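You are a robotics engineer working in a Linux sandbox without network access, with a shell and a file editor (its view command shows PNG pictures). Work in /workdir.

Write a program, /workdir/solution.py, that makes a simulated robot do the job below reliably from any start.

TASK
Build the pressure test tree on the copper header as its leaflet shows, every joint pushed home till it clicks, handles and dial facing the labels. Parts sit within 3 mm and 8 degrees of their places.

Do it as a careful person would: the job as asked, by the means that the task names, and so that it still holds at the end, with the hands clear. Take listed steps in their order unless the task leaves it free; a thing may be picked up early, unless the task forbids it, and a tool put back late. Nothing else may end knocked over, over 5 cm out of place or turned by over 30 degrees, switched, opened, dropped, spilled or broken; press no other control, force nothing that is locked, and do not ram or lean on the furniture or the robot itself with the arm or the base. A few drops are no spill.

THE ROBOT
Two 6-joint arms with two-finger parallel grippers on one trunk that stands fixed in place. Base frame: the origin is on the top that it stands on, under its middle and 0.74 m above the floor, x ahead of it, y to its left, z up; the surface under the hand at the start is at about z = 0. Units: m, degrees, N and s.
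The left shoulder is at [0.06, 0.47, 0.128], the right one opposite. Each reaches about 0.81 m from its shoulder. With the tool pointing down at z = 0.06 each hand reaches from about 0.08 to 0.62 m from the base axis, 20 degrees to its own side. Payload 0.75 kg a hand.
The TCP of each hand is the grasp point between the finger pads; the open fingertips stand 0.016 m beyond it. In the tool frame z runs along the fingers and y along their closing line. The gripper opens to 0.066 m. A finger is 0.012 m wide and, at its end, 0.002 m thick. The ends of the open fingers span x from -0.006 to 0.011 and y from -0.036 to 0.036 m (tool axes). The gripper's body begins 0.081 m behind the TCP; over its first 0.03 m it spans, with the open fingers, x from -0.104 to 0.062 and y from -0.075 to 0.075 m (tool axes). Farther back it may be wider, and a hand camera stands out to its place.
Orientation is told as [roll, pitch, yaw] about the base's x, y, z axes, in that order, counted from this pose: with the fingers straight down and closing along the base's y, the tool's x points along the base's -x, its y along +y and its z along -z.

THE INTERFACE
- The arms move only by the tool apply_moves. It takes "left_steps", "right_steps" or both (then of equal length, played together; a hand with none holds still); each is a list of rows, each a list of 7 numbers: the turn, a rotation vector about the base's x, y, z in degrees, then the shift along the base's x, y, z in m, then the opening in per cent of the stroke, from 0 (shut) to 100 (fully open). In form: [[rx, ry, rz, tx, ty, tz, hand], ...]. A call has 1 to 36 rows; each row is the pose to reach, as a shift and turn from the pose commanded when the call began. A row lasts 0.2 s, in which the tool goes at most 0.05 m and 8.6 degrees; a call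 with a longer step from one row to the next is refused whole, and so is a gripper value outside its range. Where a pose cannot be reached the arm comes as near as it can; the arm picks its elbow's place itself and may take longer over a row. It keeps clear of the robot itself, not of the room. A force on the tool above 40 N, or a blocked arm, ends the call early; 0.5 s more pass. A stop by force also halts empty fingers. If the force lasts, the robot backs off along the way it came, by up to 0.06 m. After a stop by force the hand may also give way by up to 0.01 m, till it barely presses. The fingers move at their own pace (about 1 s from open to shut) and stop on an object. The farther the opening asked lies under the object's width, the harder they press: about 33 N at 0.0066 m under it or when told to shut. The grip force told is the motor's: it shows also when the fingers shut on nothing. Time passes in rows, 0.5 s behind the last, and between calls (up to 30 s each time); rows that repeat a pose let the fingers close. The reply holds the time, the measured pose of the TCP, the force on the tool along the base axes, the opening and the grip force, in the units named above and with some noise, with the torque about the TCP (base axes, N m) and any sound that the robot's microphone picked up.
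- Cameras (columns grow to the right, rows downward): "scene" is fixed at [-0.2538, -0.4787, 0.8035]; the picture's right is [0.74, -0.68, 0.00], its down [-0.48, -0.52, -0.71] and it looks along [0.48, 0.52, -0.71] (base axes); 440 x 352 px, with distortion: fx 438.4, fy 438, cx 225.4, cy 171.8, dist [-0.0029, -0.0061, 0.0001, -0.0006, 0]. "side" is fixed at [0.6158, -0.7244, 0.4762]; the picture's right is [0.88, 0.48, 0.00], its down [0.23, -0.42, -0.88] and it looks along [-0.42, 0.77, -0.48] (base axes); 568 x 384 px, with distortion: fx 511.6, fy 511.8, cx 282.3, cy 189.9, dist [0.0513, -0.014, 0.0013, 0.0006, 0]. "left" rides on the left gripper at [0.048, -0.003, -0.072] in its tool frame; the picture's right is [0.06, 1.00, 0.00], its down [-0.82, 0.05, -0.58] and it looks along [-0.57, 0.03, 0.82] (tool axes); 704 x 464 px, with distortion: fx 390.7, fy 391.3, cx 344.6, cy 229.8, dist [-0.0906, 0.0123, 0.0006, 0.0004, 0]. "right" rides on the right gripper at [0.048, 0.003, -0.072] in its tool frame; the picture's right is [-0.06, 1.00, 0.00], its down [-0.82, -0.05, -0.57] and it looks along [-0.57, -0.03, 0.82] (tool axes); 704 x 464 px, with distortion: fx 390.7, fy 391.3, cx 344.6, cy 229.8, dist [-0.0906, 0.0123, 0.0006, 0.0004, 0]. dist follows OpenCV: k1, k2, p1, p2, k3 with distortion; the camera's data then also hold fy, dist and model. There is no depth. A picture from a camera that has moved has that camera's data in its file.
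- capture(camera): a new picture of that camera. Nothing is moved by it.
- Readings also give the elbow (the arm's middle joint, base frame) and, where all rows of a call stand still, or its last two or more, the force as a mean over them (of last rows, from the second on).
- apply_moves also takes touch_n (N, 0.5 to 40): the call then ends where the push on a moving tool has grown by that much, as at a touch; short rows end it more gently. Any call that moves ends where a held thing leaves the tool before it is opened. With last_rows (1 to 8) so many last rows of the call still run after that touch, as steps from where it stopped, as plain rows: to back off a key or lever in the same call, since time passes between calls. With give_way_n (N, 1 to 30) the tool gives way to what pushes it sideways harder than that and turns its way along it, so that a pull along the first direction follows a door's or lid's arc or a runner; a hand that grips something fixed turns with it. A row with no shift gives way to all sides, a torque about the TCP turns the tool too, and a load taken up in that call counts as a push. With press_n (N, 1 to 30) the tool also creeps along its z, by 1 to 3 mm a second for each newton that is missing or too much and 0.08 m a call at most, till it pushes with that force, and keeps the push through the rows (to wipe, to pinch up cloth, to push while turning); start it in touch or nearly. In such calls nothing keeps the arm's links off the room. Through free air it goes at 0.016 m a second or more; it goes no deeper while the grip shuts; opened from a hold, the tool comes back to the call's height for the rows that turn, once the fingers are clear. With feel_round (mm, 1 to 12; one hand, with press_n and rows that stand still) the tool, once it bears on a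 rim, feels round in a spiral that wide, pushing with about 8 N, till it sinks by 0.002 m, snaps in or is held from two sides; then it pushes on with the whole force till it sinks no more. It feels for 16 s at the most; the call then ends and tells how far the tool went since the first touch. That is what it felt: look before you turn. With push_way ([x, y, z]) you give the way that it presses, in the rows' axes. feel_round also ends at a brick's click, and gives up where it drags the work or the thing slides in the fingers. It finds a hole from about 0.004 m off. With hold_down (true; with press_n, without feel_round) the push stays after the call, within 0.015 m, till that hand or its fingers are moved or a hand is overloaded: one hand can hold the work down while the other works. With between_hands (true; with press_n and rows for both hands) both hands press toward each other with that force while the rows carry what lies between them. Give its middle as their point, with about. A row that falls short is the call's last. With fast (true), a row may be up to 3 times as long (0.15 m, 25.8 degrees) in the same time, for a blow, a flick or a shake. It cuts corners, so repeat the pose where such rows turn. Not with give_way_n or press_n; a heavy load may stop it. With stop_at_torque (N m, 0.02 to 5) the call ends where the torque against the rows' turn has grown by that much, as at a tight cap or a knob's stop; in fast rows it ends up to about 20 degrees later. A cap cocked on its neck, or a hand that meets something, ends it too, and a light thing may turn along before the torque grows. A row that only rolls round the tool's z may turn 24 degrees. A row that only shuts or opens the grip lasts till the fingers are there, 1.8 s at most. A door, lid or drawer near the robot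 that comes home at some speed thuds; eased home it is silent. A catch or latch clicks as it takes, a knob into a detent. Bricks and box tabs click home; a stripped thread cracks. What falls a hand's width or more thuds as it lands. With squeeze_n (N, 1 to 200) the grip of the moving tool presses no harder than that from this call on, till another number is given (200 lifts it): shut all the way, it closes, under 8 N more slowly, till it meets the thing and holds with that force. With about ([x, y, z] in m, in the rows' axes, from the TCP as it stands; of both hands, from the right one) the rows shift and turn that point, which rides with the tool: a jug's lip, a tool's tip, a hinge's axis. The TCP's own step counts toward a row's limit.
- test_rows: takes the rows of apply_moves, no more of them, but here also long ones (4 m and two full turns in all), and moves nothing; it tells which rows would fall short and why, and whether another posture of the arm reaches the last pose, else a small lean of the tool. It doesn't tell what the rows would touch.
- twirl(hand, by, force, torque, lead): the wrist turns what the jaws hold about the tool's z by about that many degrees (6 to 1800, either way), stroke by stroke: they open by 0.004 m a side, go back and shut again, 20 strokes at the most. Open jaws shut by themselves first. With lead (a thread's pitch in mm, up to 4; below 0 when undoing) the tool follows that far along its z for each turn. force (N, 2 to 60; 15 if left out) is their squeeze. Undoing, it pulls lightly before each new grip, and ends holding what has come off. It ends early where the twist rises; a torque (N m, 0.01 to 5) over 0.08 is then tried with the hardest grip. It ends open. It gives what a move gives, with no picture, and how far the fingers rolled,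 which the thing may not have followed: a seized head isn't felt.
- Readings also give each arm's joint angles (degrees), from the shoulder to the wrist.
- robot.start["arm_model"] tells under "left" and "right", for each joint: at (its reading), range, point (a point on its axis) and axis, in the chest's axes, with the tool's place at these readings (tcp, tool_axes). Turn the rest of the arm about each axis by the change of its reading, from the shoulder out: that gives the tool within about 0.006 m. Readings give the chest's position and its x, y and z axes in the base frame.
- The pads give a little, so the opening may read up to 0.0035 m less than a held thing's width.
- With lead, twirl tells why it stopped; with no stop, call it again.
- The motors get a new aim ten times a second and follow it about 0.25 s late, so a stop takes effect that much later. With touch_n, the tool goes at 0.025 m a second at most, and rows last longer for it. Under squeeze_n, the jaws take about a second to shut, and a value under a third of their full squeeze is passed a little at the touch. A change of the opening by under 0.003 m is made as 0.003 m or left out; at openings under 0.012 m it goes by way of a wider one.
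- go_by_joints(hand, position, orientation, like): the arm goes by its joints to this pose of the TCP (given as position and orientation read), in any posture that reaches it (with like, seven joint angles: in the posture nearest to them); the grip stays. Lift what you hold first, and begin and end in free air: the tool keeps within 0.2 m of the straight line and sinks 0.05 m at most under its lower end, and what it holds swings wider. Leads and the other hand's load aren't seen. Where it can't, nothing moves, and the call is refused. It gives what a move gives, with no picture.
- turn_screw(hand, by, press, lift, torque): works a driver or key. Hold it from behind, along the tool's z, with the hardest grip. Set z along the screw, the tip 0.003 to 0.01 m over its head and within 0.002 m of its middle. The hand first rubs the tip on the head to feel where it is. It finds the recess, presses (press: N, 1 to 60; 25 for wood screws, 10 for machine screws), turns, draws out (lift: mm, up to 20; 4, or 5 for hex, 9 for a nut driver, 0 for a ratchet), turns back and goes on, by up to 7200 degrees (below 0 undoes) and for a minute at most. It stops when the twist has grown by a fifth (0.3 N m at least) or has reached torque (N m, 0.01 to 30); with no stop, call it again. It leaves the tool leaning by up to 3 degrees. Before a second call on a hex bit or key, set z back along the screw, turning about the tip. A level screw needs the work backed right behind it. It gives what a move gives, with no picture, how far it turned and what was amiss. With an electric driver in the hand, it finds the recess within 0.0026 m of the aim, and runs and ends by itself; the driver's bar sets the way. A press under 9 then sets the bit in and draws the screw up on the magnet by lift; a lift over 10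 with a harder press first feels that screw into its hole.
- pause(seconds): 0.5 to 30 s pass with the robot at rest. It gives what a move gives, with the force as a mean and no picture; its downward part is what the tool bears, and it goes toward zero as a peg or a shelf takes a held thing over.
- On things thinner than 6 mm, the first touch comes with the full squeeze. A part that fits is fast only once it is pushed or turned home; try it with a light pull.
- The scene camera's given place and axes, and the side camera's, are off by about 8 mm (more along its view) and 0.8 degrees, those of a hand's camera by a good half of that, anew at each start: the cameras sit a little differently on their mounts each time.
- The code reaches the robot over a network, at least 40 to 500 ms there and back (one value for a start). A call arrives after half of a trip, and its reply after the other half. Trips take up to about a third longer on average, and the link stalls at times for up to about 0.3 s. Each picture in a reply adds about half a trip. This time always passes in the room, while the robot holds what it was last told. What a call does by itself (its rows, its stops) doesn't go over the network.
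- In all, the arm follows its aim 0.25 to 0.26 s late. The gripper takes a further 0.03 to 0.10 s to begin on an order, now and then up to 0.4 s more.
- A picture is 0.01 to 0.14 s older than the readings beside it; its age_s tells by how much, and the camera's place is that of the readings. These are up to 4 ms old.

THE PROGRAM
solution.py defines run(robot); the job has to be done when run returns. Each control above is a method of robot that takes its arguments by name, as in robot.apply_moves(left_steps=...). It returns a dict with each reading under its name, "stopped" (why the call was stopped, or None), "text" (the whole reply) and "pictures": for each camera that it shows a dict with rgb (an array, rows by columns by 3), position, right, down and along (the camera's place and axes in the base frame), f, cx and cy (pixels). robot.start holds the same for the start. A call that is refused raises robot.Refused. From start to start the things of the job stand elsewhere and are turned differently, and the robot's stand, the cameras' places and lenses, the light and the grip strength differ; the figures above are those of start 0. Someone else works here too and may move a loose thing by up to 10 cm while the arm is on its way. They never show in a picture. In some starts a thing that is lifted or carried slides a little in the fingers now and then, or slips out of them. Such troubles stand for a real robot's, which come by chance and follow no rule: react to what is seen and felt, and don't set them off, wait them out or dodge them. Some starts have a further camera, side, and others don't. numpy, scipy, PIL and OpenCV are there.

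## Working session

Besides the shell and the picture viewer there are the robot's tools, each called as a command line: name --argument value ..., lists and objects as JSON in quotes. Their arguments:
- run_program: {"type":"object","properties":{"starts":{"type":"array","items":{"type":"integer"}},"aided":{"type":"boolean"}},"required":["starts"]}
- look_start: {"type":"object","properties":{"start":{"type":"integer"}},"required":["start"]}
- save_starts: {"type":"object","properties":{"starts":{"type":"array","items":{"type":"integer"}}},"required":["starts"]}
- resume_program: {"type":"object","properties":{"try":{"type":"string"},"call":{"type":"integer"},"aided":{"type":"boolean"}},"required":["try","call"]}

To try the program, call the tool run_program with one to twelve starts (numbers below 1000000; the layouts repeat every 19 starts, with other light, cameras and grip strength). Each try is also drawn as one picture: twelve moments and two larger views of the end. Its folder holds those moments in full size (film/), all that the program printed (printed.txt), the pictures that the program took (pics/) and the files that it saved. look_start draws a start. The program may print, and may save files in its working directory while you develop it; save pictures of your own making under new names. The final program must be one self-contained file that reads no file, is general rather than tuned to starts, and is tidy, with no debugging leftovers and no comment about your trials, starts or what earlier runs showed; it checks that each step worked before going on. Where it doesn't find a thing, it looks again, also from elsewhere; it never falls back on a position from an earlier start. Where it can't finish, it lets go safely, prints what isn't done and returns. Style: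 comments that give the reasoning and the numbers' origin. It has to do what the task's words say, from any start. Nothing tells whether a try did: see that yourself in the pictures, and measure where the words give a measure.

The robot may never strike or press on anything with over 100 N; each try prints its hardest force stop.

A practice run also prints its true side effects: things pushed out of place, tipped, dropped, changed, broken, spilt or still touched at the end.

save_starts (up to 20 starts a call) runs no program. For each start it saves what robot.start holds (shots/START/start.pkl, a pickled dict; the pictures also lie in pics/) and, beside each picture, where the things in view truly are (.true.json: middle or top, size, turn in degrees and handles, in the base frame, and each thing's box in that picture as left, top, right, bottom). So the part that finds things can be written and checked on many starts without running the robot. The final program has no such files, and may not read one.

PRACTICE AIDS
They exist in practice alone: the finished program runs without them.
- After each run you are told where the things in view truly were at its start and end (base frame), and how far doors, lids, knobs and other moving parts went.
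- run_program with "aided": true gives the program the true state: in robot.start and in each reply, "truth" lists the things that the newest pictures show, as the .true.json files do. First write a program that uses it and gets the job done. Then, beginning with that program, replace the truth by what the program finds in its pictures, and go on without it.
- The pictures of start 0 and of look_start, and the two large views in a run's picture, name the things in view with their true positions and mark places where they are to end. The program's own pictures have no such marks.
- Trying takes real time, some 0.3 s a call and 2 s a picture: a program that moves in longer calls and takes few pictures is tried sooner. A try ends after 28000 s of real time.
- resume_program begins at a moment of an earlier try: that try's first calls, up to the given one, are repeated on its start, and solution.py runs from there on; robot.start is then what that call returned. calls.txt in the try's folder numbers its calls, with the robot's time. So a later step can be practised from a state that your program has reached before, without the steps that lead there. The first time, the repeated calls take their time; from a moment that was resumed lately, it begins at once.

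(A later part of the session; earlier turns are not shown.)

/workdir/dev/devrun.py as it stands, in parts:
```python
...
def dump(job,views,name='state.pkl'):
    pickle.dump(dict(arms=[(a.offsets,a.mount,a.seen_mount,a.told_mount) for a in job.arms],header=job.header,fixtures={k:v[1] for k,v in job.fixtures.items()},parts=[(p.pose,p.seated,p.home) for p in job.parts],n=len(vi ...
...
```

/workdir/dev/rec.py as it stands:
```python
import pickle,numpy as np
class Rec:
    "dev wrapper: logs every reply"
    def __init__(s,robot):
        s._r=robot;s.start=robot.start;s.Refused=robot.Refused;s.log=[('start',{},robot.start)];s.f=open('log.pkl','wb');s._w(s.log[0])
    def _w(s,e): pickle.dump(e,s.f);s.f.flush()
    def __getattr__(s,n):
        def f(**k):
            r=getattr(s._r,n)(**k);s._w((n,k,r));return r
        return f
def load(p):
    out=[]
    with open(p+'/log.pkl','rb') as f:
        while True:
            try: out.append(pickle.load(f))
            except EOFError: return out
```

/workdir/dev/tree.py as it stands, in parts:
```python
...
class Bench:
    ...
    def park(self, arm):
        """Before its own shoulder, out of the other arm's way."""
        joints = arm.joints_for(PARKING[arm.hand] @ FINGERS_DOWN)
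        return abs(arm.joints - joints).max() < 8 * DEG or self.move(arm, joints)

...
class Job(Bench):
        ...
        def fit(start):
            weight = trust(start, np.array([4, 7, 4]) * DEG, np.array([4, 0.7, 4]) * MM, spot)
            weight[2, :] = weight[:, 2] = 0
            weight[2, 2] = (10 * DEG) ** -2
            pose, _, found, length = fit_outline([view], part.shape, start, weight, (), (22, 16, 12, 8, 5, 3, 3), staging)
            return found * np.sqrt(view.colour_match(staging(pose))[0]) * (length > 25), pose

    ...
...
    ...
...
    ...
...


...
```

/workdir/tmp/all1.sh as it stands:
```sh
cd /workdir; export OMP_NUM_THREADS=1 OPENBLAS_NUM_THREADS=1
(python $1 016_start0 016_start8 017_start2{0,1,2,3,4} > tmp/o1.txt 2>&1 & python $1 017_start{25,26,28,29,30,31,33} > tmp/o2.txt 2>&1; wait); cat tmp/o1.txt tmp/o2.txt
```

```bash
        return pose if score > 0.35 else None

    def socket_error(self, view, part):
        """How far from its reckoned place the part's socket shows in this picture, which is the arm's error here."""
        below = [other for other in self.parts if other.home and other.stack == part.stack][-1:]
        shape, pose = (below[0].shape, below[0].pose) if below else (HEADER, self.header)
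        others = [thing for thing in self.scenery() if thing[0] is not shape]
        seen, _, found, length = fit_outline([view], shape, pose, trust(pose, 0.05 * DEG, 1.2 * MM), others, (8, 6, 4, 3))
        note("support", travel(pose, seen), found, length)
        return shift(*(seen - pose)[:3, 3] * (found > 0.4 and length > 25))

    # ---- handling

    def back_off(self, arm, opening):
        """Lets go and draws back along the fingers."""
        arm.set_opening(opening)
        arm.ramp(arm.way_to(arm.tool @ shift(z=-STAND_OFF)))

    def take(self, part, pick, measure):
        """Comes to the part, measuring it twice on the way, and shuts the fingers on it; tells whether they hold it."""
        arm, part.pose = pick.arm, pick.pose
        if not self.go(arm, arm.joints_for(pick.pose @ pick.grasp @ shift(z=-STAND_OFF))):
            return False
        for opening, stations in ((STROKE, (45, 32)), (pick.opening, (22, 13, 7, 3, 0))):
            arm.set_opening(opening)
            measure(arm.look(), part)
            if part.pose is not None and not part.kind.keyed:
                part.pose = part.pose @ turn(Z, -gap(pick.pose, part.pose)[Z])
            if part.pose is None or norm(part.middle() - part.middle(pick.pose)) > 7 * MM or norm(gap(pick.pose, part.pose)[:3]) > 10 * DEG:
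                self.back_off(arm, opening) if stations[-1] == 0 else None
                return False
            # The tool keeps the planned turn, for which its clearances were reckoned.
            tool, spot = pick.pose @ pick.grasp, [[0, 0, pick.grasp[Z, 3]]]
            tool = shift(*(carry(part.pose, spot) - carry(pick.pose, spot))[0]) @ tool
            arm.set_opening(pick.opening)
            if arm.close_in(tool, tool[:3, Z], stations):
                self.back_off(arm, opening)
                return False
        note("at grasp", travel(tool, arm.tool), arm.reading("wrist_force"))
        arm.set_opening(0)
        note("grip", arm.opening / MM, pick.width / MM)
        if abs(arm.opening + 1.4 * MM - pick.width) > 4.5 * MM:
            self.back_off(arm, pick.opening)
            return False
        return True

    def plan(self, part, pose):
        """The best pick that leads straight to the socket, and the best of any."""
        picks = [plan_pick(arm, part, pose, self.place(part), self.obstacles(arm, part)) for arm in self.arms]
        return [best_of(column) for column in zip(*picks)]

    def bring(self, part):
        """Picks the part up and sets it loosely into its socket, or else down where that can be done from."""
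        pick = best_of(self.plan(part, part.pose)[:1]) or best_of(self.plan(part, part.pose))
        if pick is None:
            raise Stuck(f"no hand can get at the {part.name}")
        note("pick", part.name, pick.arm.hand, pick.cost, pick.grasp[:3, 3] / MM, np.arccos(-pick.grasp[Z, Z]) / DEG, pick.arm.joints_for(pick.pose @ pick.grasp) / DEG)

        def measure(view, _):
            part.pose = self.check_bench(view, part)

        if not self.take(part, pick, measure):
            return
        arm, spot = pick.arm, (inv(pick.grasp) @ [0, 0, 0, 1])[:3]
        held = inv(arm.tool) @ part.pose
        spot = float((inv(held) @ [GRIP_SPOT, 0, 6 * MM, 1])[Z])
        held = shift(y=-carry(held, [[0, 0, spot]])[0, Y]) @ held
        arm.close_in(shift(z=LIFT) @ arm.tool, UP, (33, 22, 11), watch=False)
        seat = None
        for _ in range(8):
            view = arm.look() if arm.opening > EMPTY else None
            seen = view and self.in_hand(view, part, held, spot)
            if seen is None:
                break
            moved, held = travel(held, seen), seen
            part.pose = arm.tool @ held
            if seat is None or norm(moved[:3]) > 6 * DEG or norm(moved[3:]) > 6 * MM:
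                seat = plan_seat(arm, part, held, pick.opening, self.place(part), self.obstacles(arm, part))
                if seat is None:
                    break
                if not self.carry_to(arm, part, held, shift(z=LIFT) @ seat):
                    seat = None
            elif self.insert(arm, part, held, self.socket_error(view, part) @ seat):
                part.pose = seat
                self.back_off(arm, pick.opening)
                arm.set_opening(STROKE)
                return self.check_socket(arm.look(), part)
        if arm.opening > EMPTY:
            return self.lay_down(arm, part, held, pick.opening)
        part.last_seen, part.pose = part.middle(arm.tool @ held), None
        arm.set_opening(STROKE)

    def carry_to(self, arm, part, held, pose):
        return self.move(arm, arm.joints_for(pose @ inv(held)), carry(held, part.shape.skin[::3]), [part])

    def insert(self, arm, part, held, seat):
        """Lowers the held part into its socket, short of the click. Where it stands on the rim, the arm feels round."""
        tool = seat @ inv(held)

        def height():
            return (arm.tool @ held - seat)[Z, 3]

        arm.close_in(shift(z=20 * MM) @ tool, -UP, (16, 10, 6, 3))
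        note("over rim", travel(tool, arm.tool), arm.reading("wrist_force"))
        for depth in (14, 10):
            arm.close_in(shift(z=depth * MM) @ tool, -UP, (), tries=1)
        note("entered", travel(tool, arm.tool), arm.reading("wrist_force"))
        if height() > 14 * MM and arm.opening > EMPTY:
            stopped = arm.play(np.zeros((3, 6)), press_n=6, feel_round=5, push_way=[0, 0, -1])
            note("felt", travel(tool, arm.tool), arm.reading("wrist_force"), stopped)
        if height() > 13 * MM or arm.opening < EMPTY:
            arm.close_in(shift(z=LIFT) @ tool, UP, (15,), watch=False)
            return False
        arm.close_in(shift(z=2 * MM - height()) @ arm.tool, -UP, (4,), tries=2)
        note("down", travel(tool, arm.tool), arm.reading("wrist_force"))
        return True

    def lay_down(self, arm, part, held, opening):
        """Lays the held part on a free spot, if possible on one from which a hand can take it to its socket."""
        poses = rest_choices(arm, part, held, opening, self.place(part)[:3, 3], self.obstacles(arm, part))
        good = (pose for pose in poses[:150:5] if self.plan(part, pose)[0])
        for pose in [*islice(good, 1), *poses[:3]]:
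            if self.carry_to(arm, part, held, shift(z=LIFT) @ pose):
                arm.close_in(pose @ inv(held), -UP, (30, 18, 9, 4))
                part.pose = arm.tool @ held
                self.back_off(arm, opening)
                return
        raise Stuck(f"the {part.name} could not be laid down")

    def twist(self, part):
        """Turns a seated part toward the labels, by as much as one grip allows."""
        pose = shift(z=PLAY) @ self.place(part) @ turn(Z, self.yaw(part))
        plans = [plan_twist(arm, part, pose, -self.yaw(part), self.obstacles(arm, part)) for arm in self.arms]
        pick = best_of(pick for pick, _ in plans)
        if pick is None:
            raise Stuck(f"no hand can turn the {part.name}")
        arm, angle = pick.arm, plans[self.arms.index(pick.arm)][1]
        note("twist", part.name, arm.hand, pick.cost, angle / DEG, pick.grasp[:3, 3] / MM, np.arccos(-pick.grasp[Z, Z]) / DEG)
        if not self.take(part, pick, self.check_socket):
            return
        if part.kind is VALVE:                      # round, so the fingers do not square it
            angle -= gap(pick.pose, part.pose)[Z]
        else:
            part.pose = pick.pose
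        start, axis = arm.tool, shift(*carry(arm.tool, [[GRIP_SPOT, 0, 0]])[0] * 0) @ self.place(part)
        arc = axis @ turn(Z, np.linspace(0, angle, 30)) @ inv(axis) @ start
        arm.follow(arm.joints_for(arc), 6 * MM)
        for _ in range(3):
            short = travel(arm.tool, arc[-1])[Z]
            if abs(short) > 0.7 * DEG:
                arm.ramp(travel(arm.tool, axis @ turn(Z, short) @ inv(axis) @ arm.tool))
        note("twisted", travel(arc[-1], arm.tool), arm.reading("wrist_force"))
        part.pose = part.pose @ turn(Z, angle)
        self.back_off(arm, pick.opening)
        arm.set_opening(STROKE)
        self.check_socket(arm.look(), part)

    def press(self, part):
        """Pushes a seated part home with the shut fingertips, after a last look at how it faces."""
        top = carry(shift(z=PLAY) @ self.place(part), [[0, 0, part.kind.length]])[0]
        plans = [(*plan_press(arm, top, self.obstacles(arm, part)), arm) for arm in self.arms]
        _, tool, arm = min(plans, key=lambda plan: plan[0])
        if tool is None:
            raise Stuck(f"no hand can press the {part.name}")
        if not self.go(arm, arm.joints_for(shift(z=LIFT) @ tool)):
            return
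        arm.set_opening(STROKE)
        self.check_socket(arm.look(), part)
        if not part.seated or part.kind.keyed and abs(self.yaw(part)) > 1.5 * FACING:
            return
        top = carry(part.pose, [[0, 0, part.kind.length]])[0]
        tool = shift(*(top - carry(tool, [FINGERTIP])[0])) @ tool
        arm.set_opening(0)
        arm.close_in(shift(z=2 * MM) @ tool, -UP, (28, 18, 10, 4))
        note("over top", travel(tool, arm.tool), arm.reading("wrist_force"))
        part.home = arm.push_down(top)
        arm.close_in(shift(z=LIFT) @ arm.tool, UP, (25,), watch=False, tries=2)
        if part.home:
            part.pose = self.place(part) @ turn(Z, self.yaw(part))

    def fit(self, part):
        """Goes on with a part, always by what was last seen of it, till it has clicked home."""
        for _ in range(25):
            if part.pose is not None:
                part.last_seen = part.middle()
            if part.home:
                return
            if part.pose is None:
                self.search(part, part.last_seen)
            elif not part.seated:
                self.bring(part)
            elif part.kind.keyed and abs(self.yaw(part)) > FACING:
                self.twist(part)
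            else:
                self.press(part)
        raise Stuck(f"the {part.name} would not go home")

    def prepare(self):
        views = self.calibrate()
        self.find_fixtures(views)
        self.find_parts(views, self.parts)
        self.centre_block()


def run(robot):
    job = Job(robot)
    try:
        job.prepare()
        for part in job.parts:
            job.fit(part)
    except Stuck as reason:
        print(f"Stopped: {reason}.")
    for arm in job.arms:
        job.park(arm)
    missing = [part.name for part in job.parts if not part.home]
    print(f"Not done: {', '.join(missing)}." if missing else "The tree is built.")
E
python - <<'E'
p='/workdir/dev/src/40_arm.py';s=open(p).read()
s=s.replace("def close_in(self, tool, way, stations):","def close_in(self, tool, way, stations, tries=5, watch=True):").replace("for distance in [*stations, 0, 0, 0, 0, 0]:","for distance in [*stations, *[0] * tries]:")
s=s.replace('if self.reading("wrist_force") @ way < -12:','if watch and self.reading("wrist_force") @ way < -12:')
s=s.replace('''        return -(slopes @ np.r_[np.cross(point - self.tool[:3, 3], force), force] / STIFFNESS) @ slopes
''','''        return -(slopes @ np.r_[np.cross(point - self.tool[:3, 3], force), force] / STIFFNESS) @ slopes

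    def push_down(self, point):
        """Pushes on a point, 3 N harder at each step, and tells whether it clicked.

        Pushed by a plain downward command, the soft arm also pushes sideways, and a joint then binds and takes twice
        the force. So each step is reckoned through the joints' stiffness, and takes out most of the sideways force.
        """
        total, clicked, log = np.zeros(6), self.link.clicked(), []
        start = self.tool
        for _ in range(30):
            force = self.reading("wrist_force")
            if clicked or force[Z] > 37:
                break
            step = self.step_for(np.r_[-0.6 * force[:2], 3], point)
            total += step
            stopped = self.play(np.outer([0.5, 1, 1], step))
            clicked = self.link.clicked()
            log.append([*self.reading("wrist_force").round(), round((self.tool - start)[Z, 3] / MM, 1)])
            if stopped:
                total[:] = 0                        # after a stop the command is back at the pose reached
                break
        note("pushed", clicked, np.array(log[::-1][::2][:7][::-1]).tolist(), travel(start, self.tool))
        self.ramp(-total)
        return clicked
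''')
open(p,'w').write(s)
p='/workdir/dev/src/10_base.py';s=open(p).read()
s=s.replace("from itertools import product","from itertools import islice, product")
open(p,'w').write(s)
p='/workdir/dev/src/25_parts.py';s=open(p).read()
s=s.replace("        self.seated = self.home = False\n","        self.last_seen = None\n        self.seated = self.home = False\n")
open(p,'w').write(s)
p='/workdir/dev/devrun.py';s=open(p).read()
s=s.replace("class Still:","""def _fmt(w):
    if isinstance(w,np.ndarray) and w.shape==(6,) and abs(w).max()<3.2: w=w/np.repeat([DEG,MM],3)
    if isinstance(w,np.ndarray): return '['+' '.join(f'{x:.1f}' for x in w.ravel())+']'
    return f'{w:.2f}' if isinstance(w,(float,np.floating)) else str(w)
def note(*w): print(*map(_fmt,w),flush=True)
tree.note=note
class Still:""")
open(p,'w').write(s)
E
./build.sh
cat > /workdir/tmp/t5.py <<'E'
import sys; sys.path.insert(0,'/workdir/dev');sys.path.insert(0,'/workdir/tmp')
from devrun import *
for run in sys.argv[1:]:
    job,views,truth=offline(run);t=time.process_time()
    job.find_fixtures(views);job.find_parts(views,job.parts);job.centre_block()
    print(run,'cpu',round(time.process_time()-t),((job.fixtures['block'][1]-job.header)[:2,3]*1000).round(),[p.name for p in job.parts if p.pose is None or norm(p.middle()-truth[p.name]['centre'])>.03]);out=[]
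    pickle.dump((job.fixtures,job.bounds,[p.pose for p in job.parts]),open(f'/workdir/runs/{run}/found.pkl','wb'))
    for p in job.parts:
        t=time.process_time();d,a=job.plan(p,p.pose);k=d or a
        s=f'{p.name[0]}{p.name.split()[-1][0]} '+('NONE' if not k else f'{"" if d else "RELAY "}{k.arm.hand[0]} {k.cost:.1f} l{np.arccos(-k.grasp[2,2])/DEG:.0f}')
        top=carry(job.place(p),[[0,0,p.kind.length]])[0];s+=f' p{min(plan_press(a,top,job.obstacles(a,p))[0] for a in job.arms):.1f}'
        out.append(s+f' {time.process_time()-t:.0f}s');p.pose=job.place(p);p.seated=p.home=True
    print('   ','; '.join(out))
E
bash /workdir/tmp/all1.sh tmp/t5.py
```

```text
016_start0 cpu 17 [ -11. -225.] []
    rp r 0.2 l45 p0.0 1s; bp l 0.2 l45 p0.2 1s; wp r 0.2 l45 p0.0 1s; rv l 2.4 l90 p0.0 3s; bv r 0.6 l75 p0.2 2s; wv r 0.6 l90 p0.0 2s; aa r 0.3 l90 p0.2 0s; gg r 2.4 l90 p0.6 0s; nn r 0.7 l60 p0.1 1s
016_start8 cpu 16 [ -10. -225.] []
    rp r 0.2 l45 p0.0 1s; bp l 0.2 l45 p0.0 1s; wp l 0.2 l45 p0.0 1s; rv l 0.7 l90 p0.0 1s; bv l 0.3 l75 p0.0 1s; wv NONE p0.2 2s; aa l 0.2 l90 p0.1 1s; gg l 2.8 l90 p0.2 0s; nn r 0.6 l105 p0.5 0s
017_start20 cpu 13 [ -11. -224.] []
    rp r 0.2 l45 p0.0 1s; bp l 0.2 l45 p0.0 1s; wp r 0.2 l45 p0.0 1s; rv l 1.5 l90 p0.0 2s; bv l 0.9 l75 p0.0 1s; wv l 1.8 l75 p0.2 1s; aa l 0.6 l90 p0.0 1s; gg r 2.1 l90 p0.2 0s; nn r 0.6 l75 p0.4 0s
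017_start21 cpu 15 [  -8. -224.] []
    rp l 0.2 l45 p0.0 1s; bp l 0.2 l45 p0.0 1s; wp l 0.2 l45 p0.0 1s; rv l 0.5 l75 p0.0 1s; bv l 0.3 l75 p0.0 2s; wv l 0.6 l75 p0.0 1s; aa RELAY r 0.2 l90 p0.0 0s; gg l 3.0 l90 p0.0 0s; nn r 1.6 l60 p0.0 1s
017_start22 cpu 16 [  -8. -225.] []
    rp r 0.2 l45 p0.0 1s; bp l 0.2 l45 p0.0 1s; wp l 0.2 l45 p0.0 1s; rv l 1.7 l75 p0.0 1s; bv l 1.7 l90 p0.0 1s; wv l 1.0 l60 p0.2 1s; aa l 1.0 l90 p0.2 1s; gg r 2.0 l90 p0.2 0s; nn r 0.6 l90 p0.2 0s
017_start23 cpu 12 [  -7. -225.] []
    rp r 0.2 l45 p0.0 1s; bp r 0.2 l45 p0.0 1s; wp r 0.2 l45 p0.0 1s; rv l 0.3 l75 p0.0 2s; bv l 1.8 l60 p0.0 1s; wv r 1.0 l75 p0.0 3s; aa r 0.5 l90 p0.4 1s; gg r 2.1 l75 p0.2 0s; nn r 0.6 l90 p0.0 1s
017_start24 cpu 17 [ -11. -225.] []
    rp r 0.2 l45 p0.0 1s; bp l 0.2 l45 p0.2 1s; wp r 0.2 l45 p0.0 1s; rv l 0.6 l90 p0.0 1s; bv l 2.3 l60 p0.2 2s; wv r 2.3 l90 p0.0 2s; aa r 0.4 l75 p0.2 0s; gg r 2.8 l90 p0.6 0s; nn NONE p0.1 1s
017_start25 cpu 18 [  -8. -224.] []
    rp r 0.2 l45 p0.0 1s; bp l 0.2 l45 p0.0 1s; wp l 0.2 l45 p0.0 1s; rv l 0.3 l75 p0.0 2s; bv l 0.7 l60 p0.0 1s; wv l 2.9 l60 p0.2 1s; aa r 0.5 l90 p0.1 0s; gg r 2.1 l90 p0.2 0s; nn NONE p0.2 1s
017_start26 cpu 18 [  -9. -225.] []
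    rp r 0.2 l45 p0.0 1s; bp r 0.2 l45 p0.0 1s; wp l 0.2 l45 p0.0 1s; rv l 0.4 l75 p0.0 2s; bv l 1.2 l60 p0.0 1s; wv l 1.5 l90 p0.2 1s; aa r 0.6 l90 p0.0 0s; gg r 2.2 l90 p0.2 0s; nn r 0.7 l90 p0.4 1s
017_start28 cpu 18 [ -10. -224.] []
    rp r 0.2 l45 p0.0 1s; bp l 0.2 l45 p0.0 1s; wp r 0.2 l45 p0.0 1s; rv r 0.7 l75 p0.0 1s; bv l 1.8 l75 p0.0 2s; wv l 2.2 l75 p0.2 1s; aa l 1.3 l105 p0.0 1s; gg r 2.1 l90 p0.2 0s; nn r 2.2 l75 p0.4 0s
017_start29 cpu 14 [ -11. -226.] []
    rp r 0.2 l45 p0.0 1s; bp l 0.2 l45 p0.2 1s; wp r 0.2 l45 p0.0 1s; rv l 0.7 l90 p0.0 1s; bv l 4.0 l90 p0.2 2s; wv l 2.2 l75 p0.0 2s; aa l 0.6 l75 p0.2 1s; gg NONE p0.6 0s; nn r 1.3 l60 p0.0 1s
017_start30 cpu 13 [  -9. -225.] []
    rp r 0.2 l45 p0.0 1s; bp l 0.2 l45 p0.0 1s; wp l 0.2 l45 p0.0 1s; rv l 2.1 l75 p0.0 1s; bv l 1.9 l75 p0.0 1s; wv r 2.8 l75 p0.1 3s; aa r 0.6 l90 p0.1 0s; gg l 3.0 l90 p0.2 0s; nn r 0.4 l90 p0.2 0s
017_start31 cpu 14 [  -9. -224.] []
    rp r 0.2 l45 p0.0 1s; bp l 0.2 l45 p0.2 1s; wp r 0.2 l45 p0.0 1s; rv l 0.3 l75 p0.0 1s; bv r 0.6 l75 p0.2 3s; wv r 0.4 l75 p0.0 1s; aa l 3.3 l105 p0.2 1s; gg r 3.0 l60 p0.6 0s; nn r 0.4 l90 p0.1 0s
017_start33 cpu 11 [ -10. -225.] []
    rp r 0.2 l45 p0.0 1s; bp r 0.2 l45 p0.0 1s; wp r 0.2 l45 p0.0 1s; rv r 0.4 l75 p0.2 1s; bv r 1.7 l60 p0.0 2s; wv r 0.3 l75 p0.0 3s; aa r 0.4 l90 p0.6 1s; gg r 2.1 l90 p0.2 0s; nn r 0.7 l90 p0.0 1s
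```

```bash
cd /workdir/dev; export OMP_NUM_THREADS=1 OPENBLAS_NUM_THREADS=1
cat >> devrun.py <<'E'
# ---- checkpoints for resume_program
_G={id(v):k for k,v in vars(tree).items() if isinstance(v,(Shape,Kind))}
class _P(pickle.Pickler):
    def persistent_id(s,o): return _G.get(id(o)) or ('robot' if isinstance(o,Rec) else None)
def checkpoint(job,tag):
    n=job.link.robot.n;_P(open(f'ck_{n}.pkl','wb')).dump(job);print(f'== {tag}: call {n} t={job.link.readings["time_s"]:.0f} cpu={time.process_time():.0f}',flush=True)
def resume(robot,run,n):
    r=Rec(robot);r.n=n
    class U(pickle.Unpickler):
        def persistent_load(s,k): return r if k=='robot' else getattr(tree,k)
    job=U(open(f'/workdir/runs/{run}/ck_{n}.pkl','rb')).load()
    if 'left_position' in robot.start: job.link.readings=robot.start
    return job
def true_now(job,name):
    t=job.link.robot.truth.get(name);return t and (t['centre'],t['yaw'],t['tilt'])
def devloop(robot,frm=None,upto=9):
    for m in ('bring','twist','press','search'):
        def w(f,m=m):
            def g(s,part,*a):
                checkpoint(s,f'{m} {part.name}');f(s,part,*a);print('   truth',true_now(s,part.name),'seated',part.seated,'home',part.home)
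            return g
        setattr(Job,m,w(getattr(Job,m)))
    if frm: job=resume(robot,*frm)
    else: job=Job(Rec(robot));job.prepare()
    try:
        for p in job.parts[:upto]: job.fit(p)
    except Stuck as e: print('STUCK',e)
    for a in job.arms: job.park(a)
    checkpoint(job,'end');print('home',[p.home for p in job.parts])
E
python - <<'E'
p='/workdir/dev/rec.py';s=open(p).read()
s=s.replace("s._r=robot;","s._r=robot;s.n=0;s.truth={};")
s=s.replace("r=getattr(s._r,n)(**k);s._w((n,k,r));return r","""r=getattr(s._r,n)(**k);s._w((n,k,r));s.n+=1
            s.truth.update({t['name'].replace(' push-fit','').replace(' riser','').replace('hammer ','').replace('test gauge','gauge').replace('air fill ',''):t for t in r.get('truth') or []})
            if r.get('stopped') or r.get('heard'): print(f'   ! call {s.n}',str(r.get('stopped'))[:150],'heard',r.get('heard'))
            return r""")
open(p,'w').write(s)
E
cat > ../solution.py <<'E'
import sys; sys.path.insert(0,'/workdir/dev')
from devrun import *
def run(robot): devloop(robot)
E
```

```text
(no output)
```

run_program --starts '[0]' --aided true

```text
start 0: the program ran to its end; ended at 792 s after 384 calls; force stops 0; side effects: none; picture: runs/018_start0/film.png
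truly, at the start (base frame, m): red riser pipe middle [0.29, -0.192, 0.036], turned -90.0 degrees; red push-fit valve middle [0.185, 0.131, 0.017], turned 128.0 degrees; hammer arrestor middle [0.436, -0.226, 0.013], turned -33.0 degrees; blue riser pipe middle [0.22, -0.192, 0.036], turned -90.0 degrees; blue push-fit valve middle [0.146, 0.156, 0.017], turned 13.0 degrees; test gauge middle [0.09, -0.117, 0.011], turned 146.0 degrees; white riser pipe middle [0.36, -0.192, 0.036], turned -90.0 degrees; white push-fit valve middle [0.124, -0.061, 0.021], turned -158.0 degrees; air fill nipple middle [0.394, -0.055, 0.011], turned 58.0 degrees; pressure test tree leaflet middle [0.566, 0.058, 0.133], turned -88.0 degrees; shower trim plate middle [0.285, -0.48, 0.017], turned -90.0 degrees; shower lever middle [0.43, -0.488, 0.018], turned 180.0 degrees
truly, at the end (base frame, m): red riser pipe middle [0.3, 0.085, 0.083], turned -85.0 degrees; red push-fit valve middle [0.172, 0.08, 0.022], turned -179.0 degrees; hammer arrestor middle [0.436, -0.226, 0.013], turned -33.0 degrees; blue riser pipe middle [0.3, 0.0, 0.083], turned -61.0 degrees; blue push-fit valve middle [0.146, 0.157, 0.017], turned 18.0 degrees; test gauge middle [0.09, -0.117, 0.011], turned 146.0 degrees; white riser pipe middle [0.3, -0.085, 0.083], turned -75.0 degrees; white push-fit valve middle [0.124, -0.061, 0.021], turned -158.0 degrees; air fill nipple middle [0.394, -0.055, 0.011], turned 58.0 degrees; shower trim plate middle [0.285, -0.48, 0.017], turned -90.0 degrees; shower lever middle [0.43, -0.488, 0.018], turned 180.0 degrees; shower valve leaflet middle [0.589, -0.72, 0.133], turned -90.0 degrees
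ick white pipe right 0.15 [-0.0 0.0 58.2] 45.00 [25.4 29.4 93.0 38.5 83.2 -133.1]
sight white pipe [0.1 -0.0 0.0 0.9 -0.3 0.4] 0.60 78 0.28
   truth ([0.36, -0.192, 0.036], -90.0, 0) seated False home False
== search white pipe: call 194 t=393 cpu=28
   truth ([0.36, -0.192, 0.036], -90.0, 0) seated False home False
== bring white pipe: call 205 t=421 cpu=31
pick white pipe right 0.15 [0.0 0.0 58.2] 45.00 [26.5 9.5 126.1 67.4 39.5 -115.1]
sight white pipe [0.2 0.5 -0.0 -0.3 0.7 0.5] 0.66 90 0.58
sight white pipe [0.0 -0.1 0.0 -0.0 -0.5 0.3] 0.69 89 0.40
at grasp [-0.0 -0.3 -0.1 1.6 3.3 -1.6] [0.7 0.3 -0.1]
grip 13.90 15.90
in hand [0.4 -0.9 -0.4 0.8 0.4 -0.5] 0.39
in hand [-0.1 -1.1 0.1 -0.6 0.1 0.7] 0.54
support [0.0 0.0 -0.0 0.2 0.1 0.4] 0.82 116
over rim [-0.4 0.2 0.2 -0.7 0.6 19.2] [-1.0 0.2 1.0]
entered [1.8 -0.3 -0.6 1.8 3.5 19.0] [-1.2 -1.2 15.2]
   ! call 232 stopped in row 3 (right hand): it sank and bears again, or is held from two sides; the commanded pose is now the measured one heard None
felt [1.9 -0.9 -0.6 -0.5 -0.5 3.8] [-2.2 -3.6 -1.5] stopped in row 3 (right hand): it sank and bears again, or is held from two sides; the commanded pose is now the measured one
down [2.3 -0.8 -0.5 -0.5 -0.3 4.0] [-1.3 -2.1 0.0]
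sight white pipe [0.1 -0.0 -0.0 -0.0 -0.4 -0.6] 0.92 84 0.63
socket -0.03 -0.38 1.13 15.00
   truth ([0.3, -0.085, 0.085], -75.0, 0) seated True home False
== press white pipe: call 239 t=482 cpu=34
sight white pipe [-0.3 -0.2 -0.1 -0.1 0.3 -0.8] 0.91 32 0.78
socket -0.15 -0.07 0.30 14.95
over top [0.1 -0.0 -0.1 -0.1 0.5 1.7] [-0.7 1.0 1.9]
   ! call 251 None heard snap
pushed True [[-0.0, -1.0, 11.0, -0.7], [3.0, 4.0, 19.0, -1.7]] [-0.2 0.3 -0.2 -0.5 -0.5 -1.7]
   truth ([0.3, -0.085, 0.083], -75.0, 0) seated True home True
== bring red valve: call 255 t=509 cpu=34
pick red valve left 2.37 [-5.6 -9.5 57.0] 90.00 [67.6 5.6 126.9 -6.7 35.0 115.6]
sight red valve [-0.3 0.1 -0.4 -0.1 -0.1 -0.6] 0.96 159 0.94
sight red valve [0.3 0.0 0.3 -0.0 -0.1 0.4] 0.76 175 0.90
at grasp [0.2 0.2 0.2 0.7 0.2 -2.7] [-1.1 3.0 0.5]
grip 26.40 27.00
in hand [-0.2 0.0 -0.8 1.0 -0.1 -0.3] 0.67
   ! call 274 stopped in row 5 (left hand): the held thing left the tool; the commanded pose is now the measured one heard None
   truth ([0.172, 0.08, 0.022], -179.0, 120) seated False home False
== search red valve: call 275 t=543 cpu=37
STUCK the red valve was not found
== end: call 384 t=792 cpu=48
home [True, True, True, False, False, False, False, False, False]
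```

```bash
cd /workdir; ls; wc -l dev/src/*.py; cat dev/build.sh; cat dev/devrun.py; cat dev/rec.py
```

```text
dev
pics
runs
shots
solution.py
start0
tmp
  123 dev/src/10_base.py
  222 dev/src/20_shapes.py
   83 dev/src/25_parts.py
  236 dev/src/30_vision.py
  256 dev/src/40_arm.py
   74 dev/src/50_calibrate.py
  161 dev/src/60_search.py
  185 dev/src/65_plan.py
  198 dev/src/70_job.py
  287 dev/src/80_work.py
 1825 total
#!/bin/sh
cd /workdir/dev && cat src/*.py > tree.py && python -m py_compile tree.py
"dev helpers: logging wrapper and replay"
import sys,pickle,time,numpy as np
from rec import Rec,load
import tree
from tree import *
np.set_printoptions(precision=2,suppress=True,linewidth=170)
def short(n): return n.replace(' push-fit','').replace(' riser','').replace('hammer ','').replace('test gauge','gauge').replace('air fill ','').replace('pressure test tree ','')
def dump(job,views,name='state.pkl'):
    pickle.dump(dict(arms=[(a.offsets,a.mount,a.seen_mount,a.told_mount) for a in job.arms],header=job.header,fixtures={k:v[1] for k,v in job.fixtures.items()},parts=[(p.pose,p.seated,p.home) for p in job.parts],n=len(views)),open(name,'wb'))
def _fmt(w):
    if isinstance(w,np.ndarray) and w.shape==(6,) and abs(w).max()<3.2: w=w/np.repeat([DEG,MM],3)
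    if isinstance(w,np.ndarray): return '['+' '.join(f'{x:.1f}' for x in w.ravel())+']'
    return f'{w:.2f}' if isinstance(w,(float,np.floating)) else str(w)
def note(*w): print(*map(_fmt,w),flush=True)
tree.note=note
class Still:
    def __init__(s,start): s.start=start
def restore(job,run):
    st=pickle.load(open(f'/workdir/runs/{run}/state.pkl','rb'))
    for a,v in zip(job.arms,st['arms']): a.offsets,a.mount,a.seen_mount,a.told_mount=v
    job.header=st['header'];job.fixtures['header']=(HEADER,job.header);job.doubt=0
    return st
def offline(run,limit=None):
    L=load('/workdir/runs/'+run);job=Job(Still(L[0][2]));st=restore(job,run);views=[];last=L[0][2]
    for n,k,r in L[1:]:
        if 'left_position' in r: last=r
        if n=='capture' and k['camera'] in HANDS and len(views)<(limit or st['n']+2):
            a=job.arms[HANDS.index(k['camera'])];p=r['pictures'][a.hand]
            views.append(View(a,p,backward(a.hand,camera_pose(p)@inv(a.told_mount)),last[a.hand+'_opening']));views[-1].rgb=p['rgb']
    for a,v in zip(job.arms,views[:2]): a.blind=cv2.dilate(v.hidden([]).astype('u1'),np.ones((15,15),'u1'))>0
    return job,views[2:],{short(t['name']):t for t in L[0][2].get('truth',[])}
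def draw(view,things,ks=None,S=1,im=None):
    import cv2
    im=cv2.resize(view.rgb[:,:,::-1].copy(),None,fx=S,fy=S,interpolation=cv2.INTER_CUBIC) if im is None else im
    for k in range(len(things)) if ks is None else ks:
        P,uv,n,m=view.outline(view.staged([things[k]]+things[:k]+things[k+1:]))
        if not len(P): continue
        off,sc=view.edge_offsets(uv,n,m,3)
        for u,o,c in zip(uv,off,sc): cv2.circle(im,tuple(np.round(((u+.5)*S-.5)*16).astype(int)),12,(0,255,0) if c>0 and abs(o)<1.5 else (255,0,255),-1,cv2.LINE_AA,4)
    return im
# ---- checkpoints for resume_program
_G={id(v):k for k,v in vars(tree).items() if isinstance(v,(Shape,Kind))}
class _P(pickle.Pickler):
    def persistent_id(s,o): return _G.get(id(o)) or ('robot' if isinstance(o,Rec) else None)
def checkpoint(job,tag):
    n=job.link.robot.n;_P(open(f'ck_{n}.pkl','wb')).dump(job);print(f'== {tag}: call {n} t={job.link.readings["time_s"]:.0f} cpu={time.process_time():.0f}',flush=True)
def resume(robot,run,n):
    r=Rec(robot);r.n=n
    class U(pickle.Unpickler):
        def persistent_load(s,k): return r if k=='robot' else getattr(tree,k)
    job=U(open(f'/workdir/runs/{run}/ck_{n}.pkl','rb')).load()
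    if 'left_position' in robot.start: job.link.readings=robot.start
    return job
def true_now(job,name):
    t=job.link.robot.truth.get(name);return t and (t['centre'],t['yaw'],t['tilt'])
def devloop(robot,frm=None,upto=9):
    for m in ('bring','twist','press','search'):
        def w(f,m=m):
            def g(s,part,*a):
                checkpoint(s,f'{m} {part.name}');f(s,part,*a);print('   truth',true_now(s,part.name),'seated',part.seated,'home',part.home)
            return g
        setattr(Job,m,w(getattr(Job,m)))
    if frm: job=resume(robot,*frm)
    else: job=Job(Rec(robot));job.prepare()
    try:
        for p in job.parts[:upto]: job.fit(p)
    except Stuck as e: print('STUCK',e)
    for a in job.arms: job.park(a)
    checkpoint(job,'end');print('home',[p.home for p in job.parts])
import pickle,numpy as np
class Rec:
    "dev wrapper: logs every reply"
    def __init__(s,robot):
        s._r=robot;s.n=0;s.truth={};s.start=robot.start;s.Refused=robot.Refused;s.log=[('start',{},robot.start)];s.f=open('log.pkl','wb');s._w(s.log[0])
    def _w(s,e): pickle.dump(e,s.f);s.f.flush()
    def __getattr__(s,n):
        def f(**k):
            r=getattr(s._r,n)(**k);s._w((n,k,r));s.n+=1
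            s.truth.update({t['name'].replace(' push-fit','').replace(' riser','').replace('hammer ','').replace('test gauge','gauge').replace('air fill ',''):t for t in r.get('truth') or []})
            if r.get('stopped') or r.get('heard'): print(f'   ! call {s.n}',str(r.get('stopped'))[:150],'heard',r.get('heard'))
            return r
        return f
def load(p):
    out=[]
    with open(p+'/log.pkl','rb') as f:
        while True:
            try: out.append(pickle.load(f))
            except EOFError: return out
```

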